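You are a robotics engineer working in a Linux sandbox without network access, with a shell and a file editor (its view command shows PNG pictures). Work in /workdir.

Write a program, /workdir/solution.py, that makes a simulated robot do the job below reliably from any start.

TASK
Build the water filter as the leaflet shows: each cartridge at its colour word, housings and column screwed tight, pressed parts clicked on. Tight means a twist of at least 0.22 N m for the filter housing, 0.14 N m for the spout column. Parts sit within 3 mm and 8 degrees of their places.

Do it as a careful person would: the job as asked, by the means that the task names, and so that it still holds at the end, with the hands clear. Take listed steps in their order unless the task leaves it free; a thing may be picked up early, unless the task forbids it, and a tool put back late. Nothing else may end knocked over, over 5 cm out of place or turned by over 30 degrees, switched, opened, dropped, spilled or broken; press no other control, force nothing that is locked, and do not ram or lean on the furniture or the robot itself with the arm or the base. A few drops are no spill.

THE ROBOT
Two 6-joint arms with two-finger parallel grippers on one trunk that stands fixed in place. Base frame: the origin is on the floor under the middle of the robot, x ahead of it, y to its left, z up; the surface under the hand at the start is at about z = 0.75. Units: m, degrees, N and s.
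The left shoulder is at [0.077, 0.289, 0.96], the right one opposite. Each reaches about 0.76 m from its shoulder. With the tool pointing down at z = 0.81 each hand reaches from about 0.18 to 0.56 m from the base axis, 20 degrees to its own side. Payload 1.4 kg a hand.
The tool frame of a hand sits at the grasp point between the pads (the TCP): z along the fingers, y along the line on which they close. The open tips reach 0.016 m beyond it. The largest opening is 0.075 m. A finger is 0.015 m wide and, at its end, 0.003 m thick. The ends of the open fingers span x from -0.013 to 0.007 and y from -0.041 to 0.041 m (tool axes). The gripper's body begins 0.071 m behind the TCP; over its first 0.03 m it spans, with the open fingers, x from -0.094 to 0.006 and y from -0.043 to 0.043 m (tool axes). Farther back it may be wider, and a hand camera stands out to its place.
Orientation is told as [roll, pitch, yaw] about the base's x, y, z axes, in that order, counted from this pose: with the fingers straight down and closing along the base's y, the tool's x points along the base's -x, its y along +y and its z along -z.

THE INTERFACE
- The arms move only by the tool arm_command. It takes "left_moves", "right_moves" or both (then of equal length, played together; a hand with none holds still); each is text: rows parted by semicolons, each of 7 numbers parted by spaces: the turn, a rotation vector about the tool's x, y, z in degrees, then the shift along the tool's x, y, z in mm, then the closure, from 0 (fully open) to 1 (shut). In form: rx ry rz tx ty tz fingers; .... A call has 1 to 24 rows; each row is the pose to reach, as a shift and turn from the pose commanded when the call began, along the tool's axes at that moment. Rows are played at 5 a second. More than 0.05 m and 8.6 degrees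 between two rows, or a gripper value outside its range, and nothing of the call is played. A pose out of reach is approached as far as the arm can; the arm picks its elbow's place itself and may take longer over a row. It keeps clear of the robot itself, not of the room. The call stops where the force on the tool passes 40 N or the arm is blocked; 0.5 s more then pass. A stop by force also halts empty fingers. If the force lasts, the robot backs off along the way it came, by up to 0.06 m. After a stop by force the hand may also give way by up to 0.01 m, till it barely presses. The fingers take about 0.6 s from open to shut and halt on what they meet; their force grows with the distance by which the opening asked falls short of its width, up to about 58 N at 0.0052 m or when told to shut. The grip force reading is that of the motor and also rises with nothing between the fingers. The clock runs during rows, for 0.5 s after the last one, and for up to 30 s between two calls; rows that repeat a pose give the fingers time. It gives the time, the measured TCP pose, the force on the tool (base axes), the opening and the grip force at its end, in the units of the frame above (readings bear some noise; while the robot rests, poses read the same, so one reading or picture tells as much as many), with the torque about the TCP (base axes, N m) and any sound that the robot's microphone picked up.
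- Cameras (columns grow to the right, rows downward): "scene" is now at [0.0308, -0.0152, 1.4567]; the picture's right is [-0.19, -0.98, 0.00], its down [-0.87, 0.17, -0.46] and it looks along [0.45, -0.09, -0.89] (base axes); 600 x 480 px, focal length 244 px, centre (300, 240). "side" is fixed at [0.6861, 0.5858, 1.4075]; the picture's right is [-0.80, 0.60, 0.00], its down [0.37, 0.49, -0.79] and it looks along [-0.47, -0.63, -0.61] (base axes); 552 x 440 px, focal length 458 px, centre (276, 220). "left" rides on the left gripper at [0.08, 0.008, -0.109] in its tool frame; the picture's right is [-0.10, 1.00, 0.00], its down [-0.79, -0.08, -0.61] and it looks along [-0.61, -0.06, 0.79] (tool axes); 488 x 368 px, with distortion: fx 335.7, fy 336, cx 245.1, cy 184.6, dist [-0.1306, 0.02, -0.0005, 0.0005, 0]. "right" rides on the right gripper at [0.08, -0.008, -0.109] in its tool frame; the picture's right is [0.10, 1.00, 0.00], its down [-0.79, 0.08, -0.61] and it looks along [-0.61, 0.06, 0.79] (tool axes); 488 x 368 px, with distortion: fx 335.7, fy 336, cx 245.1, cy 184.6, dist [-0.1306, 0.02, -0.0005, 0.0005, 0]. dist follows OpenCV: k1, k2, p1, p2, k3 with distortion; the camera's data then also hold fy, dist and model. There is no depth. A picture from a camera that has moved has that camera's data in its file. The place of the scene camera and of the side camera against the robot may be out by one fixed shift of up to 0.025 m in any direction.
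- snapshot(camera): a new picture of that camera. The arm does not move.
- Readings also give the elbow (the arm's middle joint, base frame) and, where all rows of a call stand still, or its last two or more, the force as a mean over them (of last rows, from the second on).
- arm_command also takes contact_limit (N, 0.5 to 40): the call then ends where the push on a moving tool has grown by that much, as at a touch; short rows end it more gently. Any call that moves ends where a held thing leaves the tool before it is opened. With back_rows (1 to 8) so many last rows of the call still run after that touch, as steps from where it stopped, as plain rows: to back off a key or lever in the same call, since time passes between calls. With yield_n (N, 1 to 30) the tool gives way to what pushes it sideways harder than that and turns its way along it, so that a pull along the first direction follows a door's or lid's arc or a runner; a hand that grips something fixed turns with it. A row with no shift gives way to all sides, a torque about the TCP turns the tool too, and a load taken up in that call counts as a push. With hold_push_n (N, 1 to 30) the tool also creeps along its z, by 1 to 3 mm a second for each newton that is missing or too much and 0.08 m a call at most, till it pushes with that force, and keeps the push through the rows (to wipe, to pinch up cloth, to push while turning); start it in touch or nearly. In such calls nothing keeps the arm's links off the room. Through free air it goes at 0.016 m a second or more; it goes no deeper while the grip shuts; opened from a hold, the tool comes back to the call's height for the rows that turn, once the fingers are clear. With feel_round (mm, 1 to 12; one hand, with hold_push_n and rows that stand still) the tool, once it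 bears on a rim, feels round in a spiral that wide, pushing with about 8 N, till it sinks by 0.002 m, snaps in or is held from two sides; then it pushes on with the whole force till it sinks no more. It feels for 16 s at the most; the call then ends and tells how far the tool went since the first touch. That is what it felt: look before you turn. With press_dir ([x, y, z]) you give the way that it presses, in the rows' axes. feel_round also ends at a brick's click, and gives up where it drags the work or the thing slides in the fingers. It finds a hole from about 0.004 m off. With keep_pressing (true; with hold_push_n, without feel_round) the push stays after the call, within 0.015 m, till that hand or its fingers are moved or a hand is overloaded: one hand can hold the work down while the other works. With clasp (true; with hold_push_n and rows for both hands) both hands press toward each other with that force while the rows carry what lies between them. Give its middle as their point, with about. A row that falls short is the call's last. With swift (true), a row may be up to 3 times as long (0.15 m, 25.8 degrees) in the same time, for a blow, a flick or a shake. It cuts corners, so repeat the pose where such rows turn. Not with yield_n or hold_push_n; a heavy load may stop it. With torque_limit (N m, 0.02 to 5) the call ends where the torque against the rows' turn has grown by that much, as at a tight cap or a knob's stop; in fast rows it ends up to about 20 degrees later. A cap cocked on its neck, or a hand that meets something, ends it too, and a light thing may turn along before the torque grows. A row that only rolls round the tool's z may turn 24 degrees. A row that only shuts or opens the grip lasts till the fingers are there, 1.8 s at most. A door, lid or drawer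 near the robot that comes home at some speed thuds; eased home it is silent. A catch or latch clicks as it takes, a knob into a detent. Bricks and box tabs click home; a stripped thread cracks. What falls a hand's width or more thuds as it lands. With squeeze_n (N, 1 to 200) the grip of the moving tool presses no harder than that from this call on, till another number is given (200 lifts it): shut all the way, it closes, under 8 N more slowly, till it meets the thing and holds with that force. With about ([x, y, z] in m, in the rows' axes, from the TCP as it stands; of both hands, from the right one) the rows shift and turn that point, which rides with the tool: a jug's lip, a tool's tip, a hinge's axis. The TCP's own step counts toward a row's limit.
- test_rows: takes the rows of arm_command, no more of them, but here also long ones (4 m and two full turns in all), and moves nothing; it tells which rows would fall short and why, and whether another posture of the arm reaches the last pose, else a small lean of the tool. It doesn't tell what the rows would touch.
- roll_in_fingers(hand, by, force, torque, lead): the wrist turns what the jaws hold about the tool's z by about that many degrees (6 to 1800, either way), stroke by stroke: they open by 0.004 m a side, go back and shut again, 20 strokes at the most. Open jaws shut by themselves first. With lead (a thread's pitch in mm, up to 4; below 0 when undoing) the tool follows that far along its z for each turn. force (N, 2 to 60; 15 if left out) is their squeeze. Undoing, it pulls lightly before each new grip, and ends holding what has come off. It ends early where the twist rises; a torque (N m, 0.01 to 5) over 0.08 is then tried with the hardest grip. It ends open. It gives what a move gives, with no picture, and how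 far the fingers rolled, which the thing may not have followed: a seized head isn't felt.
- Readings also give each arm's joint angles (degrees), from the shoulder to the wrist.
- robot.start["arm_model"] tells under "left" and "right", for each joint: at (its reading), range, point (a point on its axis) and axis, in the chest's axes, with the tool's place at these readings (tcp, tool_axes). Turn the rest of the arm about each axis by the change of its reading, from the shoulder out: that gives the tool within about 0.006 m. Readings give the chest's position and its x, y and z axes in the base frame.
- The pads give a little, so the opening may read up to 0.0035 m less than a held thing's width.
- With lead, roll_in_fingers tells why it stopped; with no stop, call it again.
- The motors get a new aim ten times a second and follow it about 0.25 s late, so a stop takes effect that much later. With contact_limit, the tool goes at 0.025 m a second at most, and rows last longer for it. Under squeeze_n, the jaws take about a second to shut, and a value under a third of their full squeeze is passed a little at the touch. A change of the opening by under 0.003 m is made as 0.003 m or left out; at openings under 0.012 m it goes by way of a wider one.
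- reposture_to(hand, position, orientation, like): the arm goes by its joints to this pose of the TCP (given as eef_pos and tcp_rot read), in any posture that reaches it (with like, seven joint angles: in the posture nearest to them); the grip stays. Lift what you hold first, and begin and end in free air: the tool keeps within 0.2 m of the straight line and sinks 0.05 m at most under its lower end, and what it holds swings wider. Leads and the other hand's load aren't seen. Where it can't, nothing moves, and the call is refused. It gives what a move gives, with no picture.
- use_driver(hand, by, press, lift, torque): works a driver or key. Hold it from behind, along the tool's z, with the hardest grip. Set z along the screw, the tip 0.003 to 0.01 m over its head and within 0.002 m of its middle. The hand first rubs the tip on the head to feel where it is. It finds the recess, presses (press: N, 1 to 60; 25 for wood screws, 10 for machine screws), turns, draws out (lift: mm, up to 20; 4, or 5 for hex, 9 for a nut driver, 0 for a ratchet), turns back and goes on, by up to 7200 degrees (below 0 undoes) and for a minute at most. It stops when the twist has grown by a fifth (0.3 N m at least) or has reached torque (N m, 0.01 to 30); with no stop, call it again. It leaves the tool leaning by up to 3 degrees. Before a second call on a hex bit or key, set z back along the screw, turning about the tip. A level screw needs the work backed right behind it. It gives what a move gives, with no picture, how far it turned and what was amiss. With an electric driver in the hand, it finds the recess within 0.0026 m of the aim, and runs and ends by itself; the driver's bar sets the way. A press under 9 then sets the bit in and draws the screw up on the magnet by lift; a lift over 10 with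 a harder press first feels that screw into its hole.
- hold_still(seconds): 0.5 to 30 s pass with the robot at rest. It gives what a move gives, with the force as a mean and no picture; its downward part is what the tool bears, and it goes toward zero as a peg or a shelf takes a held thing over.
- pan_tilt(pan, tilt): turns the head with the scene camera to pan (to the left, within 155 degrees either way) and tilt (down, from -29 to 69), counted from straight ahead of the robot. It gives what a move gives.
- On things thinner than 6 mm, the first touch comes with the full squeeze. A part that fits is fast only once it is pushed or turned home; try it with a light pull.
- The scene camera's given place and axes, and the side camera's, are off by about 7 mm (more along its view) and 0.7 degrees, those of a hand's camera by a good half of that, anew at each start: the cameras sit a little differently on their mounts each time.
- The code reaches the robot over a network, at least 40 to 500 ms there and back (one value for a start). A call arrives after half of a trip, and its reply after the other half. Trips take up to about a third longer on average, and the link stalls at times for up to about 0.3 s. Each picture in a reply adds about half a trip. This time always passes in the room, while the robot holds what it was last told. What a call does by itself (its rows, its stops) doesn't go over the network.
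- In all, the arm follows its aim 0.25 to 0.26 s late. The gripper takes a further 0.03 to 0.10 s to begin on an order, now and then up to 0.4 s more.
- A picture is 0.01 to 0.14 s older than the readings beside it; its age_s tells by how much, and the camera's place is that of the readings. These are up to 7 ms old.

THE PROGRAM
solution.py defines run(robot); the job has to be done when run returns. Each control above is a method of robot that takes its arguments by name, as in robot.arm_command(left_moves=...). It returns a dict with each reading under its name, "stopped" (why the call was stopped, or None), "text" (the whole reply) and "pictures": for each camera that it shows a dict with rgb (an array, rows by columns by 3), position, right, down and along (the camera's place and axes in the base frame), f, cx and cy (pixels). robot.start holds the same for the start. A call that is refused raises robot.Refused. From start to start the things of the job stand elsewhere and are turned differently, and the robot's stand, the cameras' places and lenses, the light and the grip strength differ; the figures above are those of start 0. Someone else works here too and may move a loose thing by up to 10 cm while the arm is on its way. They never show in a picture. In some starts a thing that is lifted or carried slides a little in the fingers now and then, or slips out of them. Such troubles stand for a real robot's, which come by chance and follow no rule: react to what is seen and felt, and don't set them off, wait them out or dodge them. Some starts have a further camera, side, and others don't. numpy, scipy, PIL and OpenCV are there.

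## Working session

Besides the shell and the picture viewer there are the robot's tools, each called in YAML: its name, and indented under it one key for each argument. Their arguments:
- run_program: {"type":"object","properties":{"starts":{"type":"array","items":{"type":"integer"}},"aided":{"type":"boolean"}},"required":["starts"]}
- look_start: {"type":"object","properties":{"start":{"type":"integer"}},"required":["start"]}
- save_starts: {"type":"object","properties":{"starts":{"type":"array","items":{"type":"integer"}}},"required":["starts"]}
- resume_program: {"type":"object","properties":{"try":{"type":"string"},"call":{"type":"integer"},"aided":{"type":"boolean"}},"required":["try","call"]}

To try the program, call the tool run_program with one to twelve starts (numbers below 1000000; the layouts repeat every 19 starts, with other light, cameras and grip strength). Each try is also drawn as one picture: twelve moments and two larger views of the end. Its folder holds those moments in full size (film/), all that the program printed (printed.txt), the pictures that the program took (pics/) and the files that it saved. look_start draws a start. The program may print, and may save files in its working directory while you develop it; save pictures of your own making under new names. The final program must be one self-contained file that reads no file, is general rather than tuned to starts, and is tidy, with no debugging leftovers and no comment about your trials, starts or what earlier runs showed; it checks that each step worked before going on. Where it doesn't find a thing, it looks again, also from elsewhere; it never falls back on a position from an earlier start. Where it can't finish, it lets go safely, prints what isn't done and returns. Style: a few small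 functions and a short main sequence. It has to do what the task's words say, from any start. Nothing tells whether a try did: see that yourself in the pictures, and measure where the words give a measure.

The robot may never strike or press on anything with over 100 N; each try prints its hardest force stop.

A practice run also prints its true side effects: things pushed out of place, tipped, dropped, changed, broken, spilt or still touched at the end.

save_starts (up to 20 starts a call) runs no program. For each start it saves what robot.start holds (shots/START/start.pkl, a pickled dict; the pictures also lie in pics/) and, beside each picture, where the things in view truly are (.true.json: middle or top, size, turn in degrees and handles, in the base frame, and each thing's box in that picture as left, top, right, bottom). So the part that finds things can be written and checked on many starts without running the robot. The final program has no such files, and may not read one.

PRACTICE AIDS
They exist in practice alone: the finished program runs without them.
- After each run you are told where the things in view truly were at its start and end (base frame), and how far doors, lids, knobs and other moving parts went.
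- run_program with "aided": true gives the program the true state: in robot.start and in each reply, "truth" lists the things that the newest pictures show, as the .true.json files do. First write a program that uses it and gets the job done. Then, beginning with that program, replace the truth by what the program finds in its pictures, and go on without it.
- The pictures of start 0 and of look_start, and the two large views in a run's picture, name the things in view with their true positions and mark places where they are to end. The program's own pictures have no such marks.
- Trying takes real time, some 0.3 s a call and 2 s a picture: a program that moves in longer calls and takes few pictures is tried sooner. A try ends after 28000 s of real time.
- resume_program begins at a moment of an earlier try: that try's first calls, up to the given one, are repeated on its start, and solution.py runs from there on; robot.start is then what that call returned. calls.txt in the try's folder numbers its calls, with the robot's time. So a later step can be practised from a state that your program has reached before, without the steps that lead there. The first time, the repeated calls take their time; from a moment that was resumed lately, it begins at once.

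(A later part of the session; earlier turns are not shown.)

View /workdir/runs/007_start4/film.png

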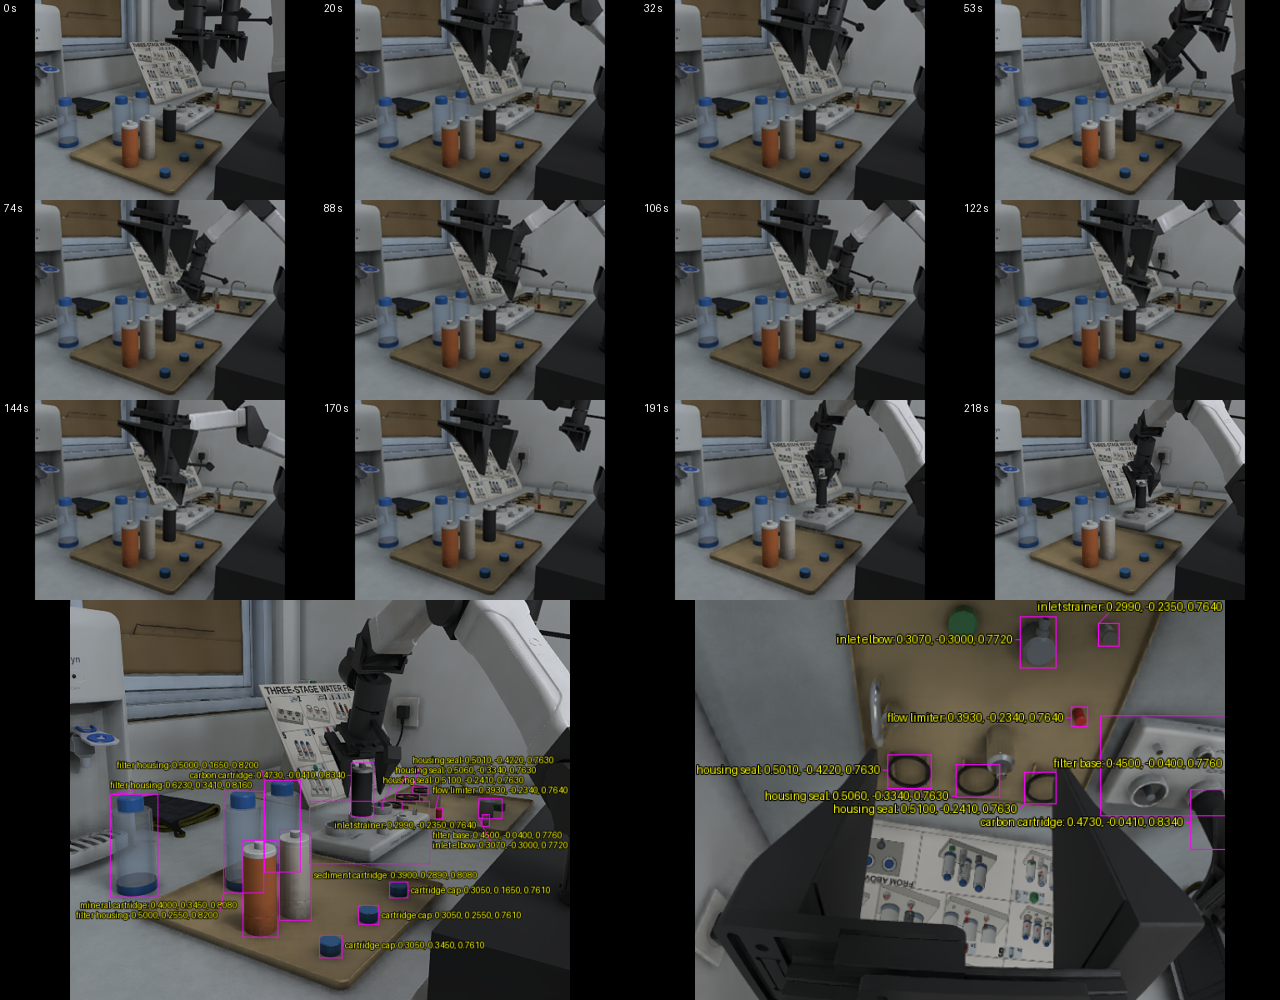

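```bash
cd /workdir && ls -la . src runs && wc -l src/*.py
```

```text
.:
total 1040
drwxr-xr-x  9 agent agent   4096 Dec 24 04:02 .
drwxr-xr-x 22 root  root    4096 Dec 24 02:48 ..
drwxr-xr-x  2 agent agent   4096 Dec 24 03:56 __pycache__
-rwxr-xr-x  1 agent agent    109 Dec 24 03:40 b.sh
-rw-r--r--  1 agent agent 137933 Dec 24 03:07 ba.pkl
-rw-r--r--  1 agent agent   5144 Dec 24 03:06 ba.py
-rw-r--r--  1 agent agent 709246 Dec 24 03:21 ba2.pkl
-rw-r--r--  1 agent agent   4065 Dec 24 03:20 ba2.py
-rw-r--r--  1 agent agent    263 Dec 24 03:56 blob.py
-rw-r--r--  1 agent agent    660 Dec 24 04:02 calls.py
-rw-r--r--  1 agent agent   1830 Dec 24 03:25 cm.pkl
-rw-r--r--  1 agent agent   5109 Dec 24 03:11 core0.py
-rw-r--r--  1 agent agent   1699 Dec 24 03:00 dev.py
-rw-r--r--  1 agent agent   2582 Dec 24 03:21 em.py
-rw-r--r--  1 agent agent   1288 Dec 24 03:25 em2.py
-rw-r--r--  1 agent agent    236 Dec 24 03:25 em3.py
-rw-r--r--  1 agent agent   1184 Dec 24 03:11 exp.py
-rw-r--r--  1 agent agent   1214 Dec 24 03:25 fi.py
-rw-r--r--  1 agent agent   1991 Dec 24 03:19 fr.py
-rw-r--r--  1 agent agent   1305 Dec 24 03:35 fs.py
-rw-r--r--  1 agent agent   1003 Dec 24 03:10 k2.py
-rw-r--r--  1 agent agent    892 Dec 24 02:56 kin.py
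-rw-r--r--  1 agent agent    819 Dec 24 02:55 lay.py
-rw-r--r--  1 agent agent   1139 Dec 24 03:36 mkwords.py
-rw-r--r--  1 agent agent    516 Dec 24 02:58 mos.py
-rw-r--r--  1 agent agent   1611 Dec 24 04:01 off.py
-rw-r--r--  1 agent agent    619 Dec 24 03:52 p2.py
drwxr-xr-x  2 agent agent   4096 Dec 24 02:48 pics
-rw-r--r--  1 agent agent   1782 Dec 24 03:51 prof.py
drwxr-xr-x 10 agent agent   4096 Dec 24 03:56 runs
drwxr-xr-x 21 agent agent   4096 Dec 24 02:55 shots
-rw-r--r--  1 agent agent  39069 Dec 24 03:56 solution.py
drwxr-xr-x  2 agent agent   4096 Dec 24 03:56 src
-rw-r--r--  1 agent agent    978 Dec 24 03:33 st.py
drwxr-xr-x  3 agent agent   4096 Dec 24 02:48 start0
-rw-r--r--  1 agent agent   1886 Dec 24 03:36 t1.py
-rw-r--r--  1 agent agent    979 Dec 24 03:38 t2.py
-rw-r--r--  1 agent agent   1249 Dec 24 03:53 t3.py
-rw-r--r--  1 agent agent   1855 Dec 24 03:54 t4.py
-rw-r--r--  1 agent agent   1677 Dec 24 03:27 tri.py
drwxr-xr-x  2 agent agent   4096 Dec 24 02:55 v
-rw-r--r--  1 agent agent   2667 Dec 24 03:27 vis.py

runs:
total 40
drwxr-xr-x 10 agent agent 4096 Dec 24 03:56 .
drwxr-xr-x  9 agent agent 4096 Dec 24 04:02 ..
drwxr-xr-x  4 agent agent 4096 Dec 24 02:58 002_start5
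drwxr-xr-x  4 agent agent 4096 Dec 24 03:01 003_start0
drwxr-xr-x  4 agent agent 4096 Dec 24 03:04 004_start0
drwxr-xr-x  4 agent agent 4096 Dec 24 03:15 005_start0
drwxr-xr-x  4 agent agent 4096 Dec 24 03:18 005_start15
drwxr-xr-x  4 agent agent 4096 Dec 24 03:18 005_start4
drwxr-xr-x  4 agent agent 4096 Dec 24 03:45 006_start4
drwxr-xr-x  4 agent agent 4096 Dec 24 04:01 007_start4

src:
total 76
drwxr-xr-x 2 agent agent 4096 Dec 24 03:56 .
drwxr-xr-x 9 agent agent 4096 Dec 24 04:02 ..
-rw-r--r-- 1 agent agent 2948 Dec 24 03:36 a_geometry.py
-rw-r--r-- 1 agent agent 2155 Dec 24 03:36 b_words.py
-rw-r--r-- 1 agent agent 8271 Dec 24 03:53 c_view.py
-rw-r--r-- 1 agent agent 5547 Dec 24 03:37 d_rig.py
-rw-r--r-- 1 agent agent 1525 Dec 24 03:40 dev.py
-rw-r--r-- 1 agent agent 5570 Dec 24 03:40 e_hand.py
-rw-r--r-- 1 agent agent 2430 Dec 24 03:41 exp1.py
-rw-r--r-- 1 agent agent 1006 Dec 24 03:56 exp2.py
-rw-r--r-- 1 agent agent 4801 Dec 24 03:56 explib.py
-rw-r--r-- 1 agent agent 7246 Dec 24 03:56 f_shapes.py
-rw-r--r-- 1 agent agent 1390 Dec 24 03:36 words.txt
   89 src/a_geometry.py
   25 src/b_words.py
  154 src/c_view.py
  119 src/d_rig.py
   28 src/dev.py
  124 src/e_hand.py
   37 src/exp1.py
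   13 src/exp2.py
   72 src/explib.py
  132 src/f_shapes.py
  793 total
```

```bash
cd /workdir && cat src/a_geometry.py && cut -c1-200 src/b_words.py && cat src/c_view.py
```

```text
"""Builds the three-stage water filter with both arms, guided by the hand cameras."""
import base64
import zlib

import cv2
import numpy as np
from numpy import radians as rad
from numpy.linalg import inv, norm
from scipy.spatial.transform import Rotation

MM = .001
UP = np.array([0., 0, 1])
TABLE = .75


# ---------------------------------------------------------------- frames and kinematics

def turn(axis, angle):
    """Rotation matrix about a coordinate axis."""
    i, j = (axis + 1) % 3, (axis + 2) % 3
    R = np.eye(3)
    R[i, i] = R[j, j] = np.cos(angle)
    R[j, i], R[i, j] = np.sin(angle), -np.sin(angle)
    return R


def frame(R=np.eye(3), p=(0, 0, 0)):
    T = np.eye(4)
    T[:3, :3], T[:3, 3] = R, p
    return T


def flat(x, y, z, yaw=0):
    """An upright frame."""
    return frame(turn(2, yaw), (x, y, z))


def twist(x):
    return frame(cv2.Rodrigues(np.array(x[:3], float))[0], x[3:6])


def untwist(T):
    return np.r_[Rotation.from_matrix(T[:3, :3]).as_rotvec(), T[:3, 3]]


def carry(T, points):
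    return np.asarray(points) @ T[:3, :3].T + T[:3, 3]


def unit(v):
    return v / (norm(v, axis=-1, keepdims=True) + 1e-12)


def spread(degrees, millimetres):
    """Covariance of a twist from the scatter of its turn and of its shift."""
    return np.diag(np.r_[rad(degrees) * np.ones(3), np.multiply(millimetres, MM) * np.ones(3)] ** 2)


DOWN = np.diag([-1., 1, -1])
UPPER_ARM, FOREARM, WRIST, PALM = .264, np.array([.245, 0, .06]), .074, np.array([.044, 0, .1663])
LOW, HIGH = rad([-140, -85, -62, -85, -84, -114]), rad([140, 115, 82, 85, 84, 114])


def tool(point, pitch=0, yaw=0):
    """Tool pose with the fingers leaning forward from straight down by pitch, toward the heading yaw (degrees)."""
    return frame(turn(2, rad(yaw)) @ turn(1, -rad(pitch)) @ DOWN, point)


def forward(q):
    """Tool pose, seen from the arm's first joint."""
    swing = turn(2, q[0])
    wrist = swing @ turn(1, q[1] + q[2] + q[3])
    R = wrist @ turn(2, q[4]) @ turn(0, q[5]) @ turn(1, np.pi / 2)
    arm = [.02, 0, 0] + turn(1, q[1])[:, 2] * UPPER_ARM + turn(1, q[1] + q[2]) @ FOREARM
    return frame(R, swing @ arm + wrist[:, 0] * WRIST + R @ PALM)


def inverse(T):
    w = T[:3, 3] - T[:3, :3] @ PALM
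    swing = np.arctan2(w[1], w[0])
    z = turn(2, -swing) @ T[:3, 2]
    pitch, yaw = np.arctan2(-z[2], z[0]), np.arcsin(z[1])
    out, up, fore = norm(w[:2]) - .02 - WRIST * np.cos(pitch), w[2] + WRIST * np.sin(pitch), norm(FOREARM)
    bend = np.arccos(np.clip((out ** 2 + up ** 2 - UPPER_ARM ** 2 - fore ** 2) / (2 * UPPER_ARM * fore), -1, 1))
    shoulder = np.arctan2(out, up) - np.arctan2(fore * np.sin(bend), UPPER_ARM + fore * np.cos(bend))
    elbow = bend - np.arctan2(FOREARM[0], FOREARM[2])
    roll = (turn(2, swing) @ turn(1, pitch) @ turn(2, yaw)).T @ T[:3, :3] @ turn(1, -np.pi / 2)
    return np.array([swing, shoulder, elbow, pitch - shoulder - elbow, yaw, np.arctan2(roll[2, 1], roll[1, 1])])


# ---------------------------------------------------------------- the base and its print

DECK = 30 * MM
SOCKETS = [np.array([x, 26, 30]) * MM for x in (-82, 0, 82)]
INLET, OUTLET, PIN = (np.array([x, -38, 30]) * MM for x in (-41, 41, 100))
LABELS = np.array([(-82, -11, 30), (0, -11, 30), (82, -11, 30), (-16, -42, 30), (16, -42, 30)]) * MM
# "1 WHITE", "2 BLACK", "3 ORANGE", "IN" and "OUT" as one strip of bits, four to the millimetre.
PRINT = (
    'c-pO2JC5T<5UoZ7+YXHF)WJaQBTP7f!1ht*2oow0L<$oq^aTv~DCS@ShdzRPuz^z=8<++Nw%@DfN2Ar+UXL3>0csXs{a#g3<X@b7ik*0oy|_jyaY'
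    ';gBd-1Iu#Px0zn{#dqg+R1Y=bR)`gpUwD0l`sN3eyo$#jX73v!yr?4pzlc)G%#n-%<FSc@H}lJ`^D;>K-CMh0pbt7jb~_BSlsL#0X)D<B8+>id)Q'
    'CMbLL^!gyLOn&s9JQHY4F;k>7CP?6ZeJ{0jvPchKSh)^=MV?+Na9EGJBla{3Imhcr-6+@CsM7JXD<>q=4QHp*so#m{ATD^CZSv}t@A$X0WeN|7xf'
    'DPj~7CwAJ3PtqEY7G5cJ&B6gEQo8c_lxOUdNzFGW6gjg0}hYfApY1L0MZAzwfBwbDj@a&KJM{ID)$6Mn^wgLQtkp2w;qaL!Sqf{TLOLC*_H4%tR?'
    'Cb5?a9b2;GgEqvn7(QY23h`hJ9?+jvS+kv+k(ghvS1*3eEKJnGPE$iug9^{gX@loU)RQ#e(ou;=-ASbggDsKY~rI@|@kaswZC@9Cp^OtP`hP<;G|'
    'U_NAJ&p@z&V1NyHSzPzJfagaQub8I5kVxl4LTR#JslM>tuk5>Mj5C@lsrbZZofF#orNI;b^HzH{MrZ}LtG9UWj+x+~nfa3<7eSnUnI;Vprg%i|u0'
    '`s`dCo+>7@4C;oRDe^fR?0aEz1lLgnke(B(Rm>`oQah4qILq#SYI*4+>$b5R5J4Nwd$N&(s<*xPI>25<{(miLG^njrul2hofeMeKQ(NiV>O+sKZ!'
    '%L<u&m_Pe(?j%)5X2sYdoFkm~xZ`nAA8lDcfAj4r>v1C~%UQ>p>j(yRv;xC-VP5Z^RYx0HD+c0#kdO^&;;_^WI6%!uF!@wH(2Jzb#JTx5%t3Do>&'
    'G1Ar5yzH1Diwx>*vs)Rq#hqn`wDTGQl1ZVC9ytiDcP~iTh88!%#J4p{9BrRq~nK3A3em^rLN1IZx_qT**eYcObc+(B?j0Kxx+kE-HBxXV_*ow!u@'
    'vYCiclho`=_IEZcz*xv6p5X+aiVvDYvqrlnQdIWC^%X4%q=NPFfikJmcPFKgFR+jV(nPjXXbbkE_p=QII(HY}n4!IM3n>^U)o&k*$sH)(f2&#;U0'
    'oy;>s6JD2=9+iqf{QgHEo=_S41Td3cX!?PscQjp*xPhimG<|#|djw!f{=cKk-?QT>8pl=1U7SS4-ybtCZPo5MGX})=(=aEyjM8ytfPUhTaN?J;#x'
    '&27QcM+PtUyT-Bd3!3=+>`<FX&WRI(2w8$TKN*u-d5uMK!gnZ<z2F?P@x%je(**Y44HiB)7>6J@sQ%n)T~a$<<E`Q$D(`nl{kozFJq6?|SWmd7AJ'
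    '86$YvQ^SZHau6$V0fx0kk-W=<YFhji9fvfSmf6Coo#i1vo')
WORDS = np.unpackbits(np.frombuffer(zlib.decompress(base64.b85decode(PRINT)), np.uint8))[:597 * 41].reshape(-1, 41).T
WORDS = np.split(cv2.GaussianBlur(-WORDS.astype(np.float32), (0, 0), 2), [161, 322, 483, 532], axis=1)


# ---------------------------------------------------------------- pictures

class View:
    """A hand camera's picture, the pose it was taken from and a mask of what is not hidden in it."""

    def __init__(self, picture, pose):
        self.rgb = cv2.GaussianBlur(picture['rgb'].astype(np.float32), (0, 0), .6)
        self.grey = np.log(self.rgb.mean(2) + 15)
        self.focal = np.array([picture['f'], picture['fy']])
        self.centre = np.array([picture['cx'], picture['cy']])
        self.lens = picture['dist'][:2]
        self.pose = pose
        self.clear, self.maps = np.ones(self.grey.shape, np.uint8), {}

    def project(self, points, T=np.eye(4)):
        """Pixels of points that are given in the frame T."""
        seen = carry(inv(self.pose) @ T, points)
        xy = np.clip(seen[..., :2] / np.maximum(seen[..., 2:], MM), -3, 3)
        r2 = (xy ** 2).sum(-1, keepdims=True)
        return xy * (1 + self.lens[0] * r2 + self.lens[1] * r2 ** 2) * self.focal + self.centre

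    def hide(self, points, T=np.eye(4), margin=3):
        """Masks the convex body with these corners."""
        hull = cv2.convexHull(self.project(points, T).round().astype(np.int32))
        cv2.fillConvexPoly(self.clear, hull, 0)
        cv2.polylines(self.clear, [hull], True, 0, 2 * margin)

    def shows(self, pixels):
        return sample(self.clear, pixels, cv2.INTER_NEAREST, cv2.BORDER_CONSTANT) > 0

    def lettering(self, T, half, step):
        """The fine detail round the origin of T's plane, seen square on, and where that is in sight."""
        u, v = np.meshgrid(*(np.arange(-round(h / step), round(h / step) + 1) * step for h in half))
        pixels = self.project(np.dstack([u, v, 0 * u]), T)
        patch = sample(self.grey, pixels)
        return patch - cv2.GaussianBlur(patch, (0, 0), 3 * MM / step), self.shows(pixels)

    def edges(self, outline, T, reach):
        """Seeks each point of an outline across its edge. Gives the pixel, the normal there and the contrast."""
        points, along, outward, cue = outline
        pixels = self.project(points, T)
        normal = unit(self.project(points + along * 1e-4, T) - pixels)[:, ::-1] * [1, -1]
        normal *= np.sign(((self.project(points + outward * 1e-4, T) - pixels) * normal).sum(1, keepdims=True))
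        steps = np.arange(-reach - 1, reach + 1.1, .25)
        profile = sample(self.rgb, pixels[:, None] + steps[:, None] * normal[:, None], cv2.INTER_CUBIC)
        change = (profile[:, 6:] - profile[:, :-6]) / (profile.mean((1, 2), keepdims=True) + 15)
        rise = np.where(cue.any(1)[:, None], (change * cue[:, None]).sum(2), norm(change, axis=2))
        best = (rise * (1 - .3 * (steps[3:-3] / reach) ** 2)).argmax(1)
        rows = np.arange(len(best))
        for _ in range(3):
            best = np.clip(best, 1, rise.shape[1] - 2)
            best += np.stack([rise[rows, best + k] for k in (-1, 0, 1)]).argmax(0) - 1
        found = pixels + steps[best + 3, None] * normal
        inside = (best > 0) & (best < rise.shape[1] - 1)
        return found, normal, np.where(self.shows(pixels), np.maximum(rise[rows, best], 0) * inside, np.nan)


def sample(image, pixels, mode=cv2.INTER_LINEAR, border=cv2.BORDER_REPLICATE):
    grid = pixels.astype(np.float32).reshape(-1, pixels.shape[-2], 2)
    return cv2.remap(image, grid, None, mode, borderMode=border).reshape(pixels.shape[:-1] + image.shape[2:])


def circle(centre, radius, cue, count=36):
    """Outline of a level circle: points, tangents, outward directions and the change of colour going outward."""
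    angle = np.arange(count) * 2 * np.pi / count
    out = np.c_[np.cos(angle), np.sin(angle), 0 * angle]
    return centre + radius * out, out[:, [1, 0, 2]] * [-1, 1, 0], out, np.ones((count, 3)) * cue


def join(outlines):
    return tuple(np.vstack(column) for column in zip(*outlines))


def adjust(view, T, doubt, match, reaches, guess=None):
    """Fits the pose T of a thing to what match() finds of it in the picture, within the covariance doubt.
    Gives the twist that corrects T, its covariance and the last misses in pixels."""
    x, prior = untwist(inv(T) @ (T if guess is None else guess)), inv(doubt)
    for reach in reaches:
        points, pixels, normals, weights = match(T @ twist(x), reach)

        def miss(x):
            return ((view.project(points, T @ twist(x)) - pixels) * normals).sum(1)

        for scale in np.linspace(max(reach / 2, .5), max(reach / 6, .5), 4):
            misses = miss(x)
            J = np.array([(miss(x + d * 1e-6) - misses) / 1e-6 for d in np.eye(6)])
            weighted = J * weights / (scale ** 2 + misses ** 2)
            left = inv(prior + weighted @ J.T)
            x = x - left @ (prior @ x + weighted @ misses)
    return x, left, miss(x)


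def edge_matches(view, outline, T, reach):
    pixels, normals, contrast = view.edges(outline, T, reach)
    good = contrast > .05
    return outline[0][good], pixels[good], normals[good], np.minimum(contrast[good] / .3, 1) * .5


def peak(scores):
    """Height and place, finer than a cell, of the highest score."""
    y, x = np.unravel_index(scores[1:-1, 1:-1].argmax(), np.subtract(scores.shape, 2))
    near = scores[y:y + 3, x:x + 3]
    shift = [(a - c) / min(2 * (a + c - 2 * b), -1e-6) for a, b, c in (near[1], near[:, 1])]
    return near[1, 1], np.array([x + 1, y + 1]) + np.clip(shift, -1, 1)


def read_labels(view, base, reach):
    """The labels that are seen within reach of their places: (label, word, pixel)."""
    found = []
    for label, place in enumerate(LABELS):
        words = (0, 1, 2) if label < 3 else (label,)
        rows, columns = WORDS[label].shape
        patch, seen = view.lettering(base @ frame(p=place), np.array([columns - 1, rows - 1]) * MM / 8 + reach, MM / 4)
        fits = [(*peak(cv2.matchTemplate(patch, WORDS[word], cv2.TM_CCOEFF_NORMED)), word) for word in words]
        score, at, word = max(fits, key=lambda fit: fit[0])
        x, y = at.round().astype(int)
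        if score > (.65 if reach > 6 * MM else .72) and seen[y:y + rows, x:x + columns][6:-6, 6:-6].mean() > .9:
            shift = (at - np.subtract(patch.shape, (rows, columns))[::-1] / 2) * MM / 4
            found.append((label, word, view.project(place + [*shift, 0], base)))
    return found


def seek_base(view):
    """Searches a whole picture for the collars and the print of the base, in every heading. Gives the best pose."""
    ray = view.pose[:3, :3] @ unit(np.array([0, -.15, 1]))
    middle = view.pose[:3, 3] + ray * (TABLE + DECK - view.pose[2, 3]) / min(ray[2], -.4)
    grain = np.random.default_rng(0).normal(0, .012, (501, 501)).astype(np.float32)

    def spun(image, degrees):
        return cv2.warpAffine(image, cv2.getRotationMatrix2D((250, 250), degrees, 1), image.shape)

    def likeness(patch, template):
        template = cv2.GaussianBlur(template.astype(np.float32), (0, 0), .8)
        scores = cv2.matchTemplate(patch + grain, template - cv2.GaussianBlur(template, (0, 0), 3), cv2.TM_CCOEFF_NORMED)
        scores = np.pad(np.maximum(scores - .25, 0), [(n // 2, (n - 1) // 2) for n in template.shape])
        return cv2.GaussianBlur(cv2.dilate(scores, np.ones((9, 9))), (0, 0), 3)

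    deck, rims = (np.multiply(*view.lettering(flat(*middle[:2], TABLE + z), (.25, .25), MM)) for z in (DECK, .043))
    radius = norm(np.mgrid[-27:28, -27:28], axis=0)
    socket = likeness(rims, np.interp(radius, (19.5, 20.5, 22.5, 23.5), (0, 1, 1, .5)))
    port = likeness(rims, np.interp(radius[14:-14, 14:-14], (6.5, 7.5, 10, 11), (0, 1, 1, .6)))
    words = [np.pad(cv2.resize(word, None, fx=.25, fy=.25, interpolation=cv2.INTER_AREA), 3) for word in WORDS]
    best = (-1, None)
    for degrees in range(0, 360, 5):
        maps = [likeness(spun(deck, degrees), word) for word in words]
        maps = [np.max(maps[:3], 0)] * 3 + [m / 2 for m in maps[3:]] + [spun(socket, degrees)] * 3 + [spun(port, degrees)] * 2
        total = sum(cv2.warpAffine(m, np.c_[np.eye(2), -place[:2] / MM], m.shape)
                    for m, place in zip(maps, [*LABELS, *SOCKETS, INLET, OUTLET]))
        score, at = peak(total)
        if score > best[0]:
            best = score, flat(*middle[:2], TABLE, rad(degrees)) @ flat(*(at - 250) * MM, 0)
    return best
```

```bash
cd /workdir && cat src/d_rig.py src/e_hand.py
```

```text
# ---------------------------------------------------------------- calibration

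BRIGHTER = unit(np.ones(3))


def finger_outline():
    """The silhouette of the open fingers in the tool frame."""
    lines = []
    for side in (-1, 1):
        outer = [(7.4 - .08 * z, side * (37.5 + thick), z) for z, thick in ((10, 3), (4, 3.5), (-3, 4.2), (-10, 4.9))]
        inner = [(x, side * 37.5, z) for x, z in ((-10, 8.5), (-15, 2.5), (-21, -5.5), (-26, -13))]
        for line, out in ((outer, side), (inner, -side)):
            lines.append((np.array(line) * MM, unit(np.gradient(line, axis=0)), np.tile([0, out, 0], (4, 1))))
        tip = [(6.3, side * y, 13.7) for y in (38.8, 39, 39.2)]
        lines.append((np.array(tip) * MM, np.tile([0, 1, 0], (3, 1)), np.tile([1, 0, 1], (3, 1))))
    return join([(*line, np.tile(BRIGHTER, (len(line[0]), 1))) for line in lines])


def finger_body(width, side):
    """Corners of one finger in the tool frame, as two convex pieces: its tip and its root."""
    def ring(z, near, far, thick):
        return [(x, side * (width / MM / 2 + y), z) for x in (near, far) for y in (0, thick)]
    knee = ring(-17, 9, -29, 6)
    return np.array(ring(14, 6.5, -6, 3) + knee) * MM, np.array(knee + ring(-52, 12, -54, 19)) * MM


class Rig:
    """Kalman filter for what the readings do not tell: for each arm the errors of its joints, of its root and of
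    its camera's mount and a little play, and the place of the filter's base."""

    ARM = {'left': slice(0, 24), 'right': slice(24, 48)}
    ROOT = {'left': flat(.06, .3, .96), 'right': flat(.06, -.3, .96)}
    PLAY = np.diag(spread(.12, .45))

    def __init__(self):
        arm = np.r_[rad([1, 1.2, 1.2, 2, 2, 2]) ** 2, np.diag(spread(.6, 5)), np.diag(spread(.5, (4, 3, 5))), self.PLAY]
        self.x = np.zeros(51)
        self.P = np.diag(np.r_[arm, arm, 1, 1, 1])
        self.words = np.zeros((3, 3))

    def tool(self, side, q, x=None):
        errors = (self.x if x is None else x)[self.ARM[side]]
        return self.ROOT[side] @ twist(errors[6:12]) @ forward(q + errors[:6]) @ twist(errors[18:])

    def joints(self, side, T):
        errors = self.x[self.ARM[side]]
        return inverse(inv(self.ROOT[side] @ twist(errors[6:12])) @ T @ inv(twist(errors[18:]))) - errors[:6]

    def mount(self, hand, x=None):
        return hand.mount @ twist((self.x if x is None else x)[self.ARM[hand.side]][12:18])

    def camera(self, hand, x=None):
        return self.tool(hand.side, hand.q, x) @ self.mount(hand, x)

    def base(self, x=None):
        x, y, yaw = (self.x if x is None else x)[48:]
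        return flat(x, y, TABLE, yaw)

    def loosen_base(self, millimetres, degrees, pose=None):
        if pose is not None:
            self.x[48:] = *pose[:2, 3], np.arctan2(pose[1, 0], pose[0, 0])
        self.P[48:, 48:] += np.diag(np.diag(spread(degrees, millimetres))[[3, 4, 2]])

    def observe(self, view, sight, match, reaches, accept, guess=None):
        """Updates the state from a thing whose pose in the camera's frame is sight(state)."""
        seen = sight(self.x)
        H = np.array([untwist(inv(seen) @ sight(self.x + d * 1e-6)) / 1e-6 for d in np.eye(len(self.x))]).T
        doubt = H @ self.P @ H.T
        change, left, misses = adjust(view, view.pose @ seen, doubt, match, reaches, guess)
        if not accept(misses) or change @ inv(doubt) @ change > 50:
            return False
        gain = self.P @ H.T @ inv(doubt)
        self.x = self.x + gain @ change
        self.P = self.P - gain @ (doubt - left) @ gain.T
        return True

    def see_fingers(self, hand, view, reaches):
        outline = finger_outline()
        done = self.observe(view, lambda x: inv(self.mount(hand, x)),
                            lambda T, reach: edge_matches(view, outline, T, reach), reaches,
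                            lambda misses: (abs(misses) < 1.5).sum() >= len(outline[0]) - 1)
        view.pose = self.camera(hand)
        return done

    def see_base(self, hand, view, rims, reaches, guess=None):
        """Fits the base by its labels and by these rims. True if it was seen well."""
        play = slice(self.ARM[hand.side].stop - 6, self.ARM[hand.side].stop)
        self.x[play] = self.P[play] = self.P[:, play] = 0
        self.P[play, play] = np.diag(self.PLAY)
        labels = []

        def match(T, reach):
            labels[:] = read_labels(view, T, (reach + 1) * MM)
            found = [(LABELS[[label, label]], [pixel, pixel], np.eye(2), [3, 3]) for label, _, pixel in labels]
            if reach < 6 or not found:
                found.append(edge_matches(view, rims, T, reach))
            return tuple(np.concatenate(column) for column in zip(*found))

        def accept(misses):
            return labels and abs(misses[:2 * len(labels)]).max() < 1.5 and len(labels) + (abs(misses) < .7).sum() / 30 > 2

        done = self.observe(view, lambda x: inv(self.camera(hand, x)) @ self.base(x), match, reaches, accept, guess)
        view.pose = self.camera(hand)
        for label, word, _ in labels:
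            if done and label < 3:
                self.words[word, label] += 1
        return done


def base_rims(places):
    """The edges of the collars of these sockets and ports."""
    rims = []
    for place in places:
        height, inner, outer, count = (14, 20, 23, 36) if place[1] > 0 else (11.2, 6.9, 10.5, 18)
        centre = place + UP * height * MM
        rims += [circle(centre, inner * MM, BRIGHTER, count), circle(centre, outer * MM, -BRIGHTER, count)]
    return join(rims)


# ---------------------------------------------------------------- one arm

FRICTION = rad([.27, .8, .58, .42, .35, .35])
BACKLASH = rad([.07, 0, 0, 0, 0, 0])
OPEN = 75 * MM


def camera_pose(picture):
    u, _, v = np.linalg.svd(np.c_[picture['right'], picture['down'], picture['along']])
    return frame(u @ v, picture['position'])


class Hand:
    """One arm. It takes and gives true poses, and leads each joint by as much as friction holds it back."""

    def __init__(self, robot, rig, side):
        self.robot, self.rig, self.side, self.root = robot, rig, side, Rig.ROOT[side]
        self.way, self.read, self.closure, self.trust, self.aligned = np.zeros(6), None, 0, 1, False
        self.note(robot.start)
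        self.aim = self.read.copy()
        self.mount = inv(self.root @ forward(self.read)) @ camera_pose(robot.start['pictures'][side])

    def note(self, reply):
        turned = Rotation.from_euler('xyz', reply[self.side + '_tcp_rot'], degrees=True).as_matrix()
        self.note_pose(frame(turned @ DOWN, reply[self.side + '_eef_pos']))
        self.width, self.reply = reply[self.side + '_width'], reply

    def note_pose(self, T):
        read = inverse(inv(self.root) @ T)
        if self.read is not None:
            self.way = np.where(abs(read - self.read) > rad(.15), np.sign(read - self.read), self.way)
        self.read, self.q = read, read - BACKLASH * self.way

    @property
    def pose(self):
        return self.rig.tool(self.side, self.q)

    def reaches(self, T):
        q = self.rig.joints(self.side, T)
        return bool(np.all((q > LOW) & (q < HIGH)))

    def send(self, aims, **options):
        """Plays these joint aims as rows."""
        back, rows = inv(forward(self.aim)), []
        for aim in aims:
            x = untwist(back @ forward(aim))
            rows.append(' '.join(f'{v:.3f}' for v in (*np.degrees(x[:3]), *x[3:] / MM, self.closure)))
        reply = self.robot.arm_command(**{self.side + '_moves': '; '.join(rows)}, **options)
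        self.note(reply)
        self.aim = aims[-1].copy()
        if reply['stopped'] or 'hold_push_n' in options:
            self.aim, self.trust = self.read.copy(), 0
        return reply

    def follow(self, poses, free=True, **options):
        """Moves through these poses. After a free move, the joints' lag shows where the aim really is."""
        start, at, aims = self.q, self.q.copy(), []
        lead = self.aim - self.q
        for pose in poses:
            q = np.clip(self.rig.joints(self.side, pose), LOW - .02, HIGH + .02)
            going = abs(q - at) > rad(.07)
            lead[going], at[going] = (FRICTION * np.sign(q - at))[going], q[going]
            aims += in_steps(aims[-1] if aims else self.aim, q + lead)
        aims.append(aims[-1])
        for k in range(0, len(aims), 24):
            reply = self.send(aims[k:k + 24], **options)
            if reply['stopped']:
                return reply
        if free:
            slid = (abs(self.q - start) > rad(1)) & (abs(lead) == FRICTION)
            self.aim += slid * (.5 if self.trust else 1) * (self.q + lead - self.aim)
            self.aim, self.trust = self.q + np.clip(self.aim - self.q, -1.3 * FRICTION, 1.3 * FRICTION), 1
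        return reply

    def go(self, *goals, step=35 * MM, **options):
        poses = [self.pose]
        for goal in goals:
            poses += sweep(self.root, poses[-1], goal, step)
        return self.follow(poses[1:], **options)

    def jaws(self, width, **options):
        self.closure = round(float(np.clip(1 - width / OPEN, 0, 1)), 3)
        return self.send([self.aim] * 2, **options)

    def look(self):
        """A new picture, with the gripper masked."""
        picture = self.robot.snapshot(camera=self.side)['pictures'][self.side]
        self.note_pose(camera_pose(picture) @ inv(self.mount))
        view = View(picture, self.rig.camera(self))
        if not self.aligned and self.width > OPEN - MM / 2:
            self.aligned = self.rig.see_fingers(self, view, (16, 8, 4, 2))
        for piece in finger_body(self.width, -1) + finger_body(self.width, 1):
            view.hide(piece, self.pose)
        view.hide(np.array([(x, y, z) for x in (12, -60) for y in (-75, 75) for z in (-50, -70)]) * MM, self.pose)
        return view


def in_steps(start, end):
    """Joint aims from start to end, near enough to each other for one row each."""
    x = untwist(inv(forward(start)) @ forward(end))
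    count = int(max(norm(x[:3]) / rad(8), norm(x[3:]) / (46 * MM))) + 1
    return [start + (end - start) * k / count for k in range(1, count + 1)]


def sweep(root, start, end, step):
    """Poses from start to end, eased, on an arc round the arm's first joint."""
    def polar(T):
        x, y, z = T[:3, 3] - root[:3, 3]
        return np.array([np.hypot(x, y), np.arctan2(y, x), z]), turn(2, -np.arctan2(y, x)) @ T[:3, :3]

    (a, Ra), (b, Rb) = polar(start), polar(end)
    roll = inverse(inv(root) @ end)[5] - inverse(inv(root) @ start)[5]
    lean = Rotation.from_matrix(Ra.T @ Rb @ turn(2, -roll)).as_rotvec()
    length = norm((b - a) * [1, max(a[0], b[0]), 1])
    count = int(1.25 * max(length / step, (norm(lean) + abs(roll - b[1] + a[1])) / rad(7.5))) + 1
    poses = []
    for t in np.arange(1, count + 1) / count:
        t = .5 * t + .5 * t * t * (3 - 2 * t)
        out, swing, z = a + (b - a) * t
        R = turn(2, swing) @ Ra @ Rotation.from_rotvec(lean * t).as_matrix() @ turn(2, roll * t)
        poses.append(frame(R, root[:3, 3] + [out * np.cos(swing), out * np.sin(swing), z]))
    return poses
```

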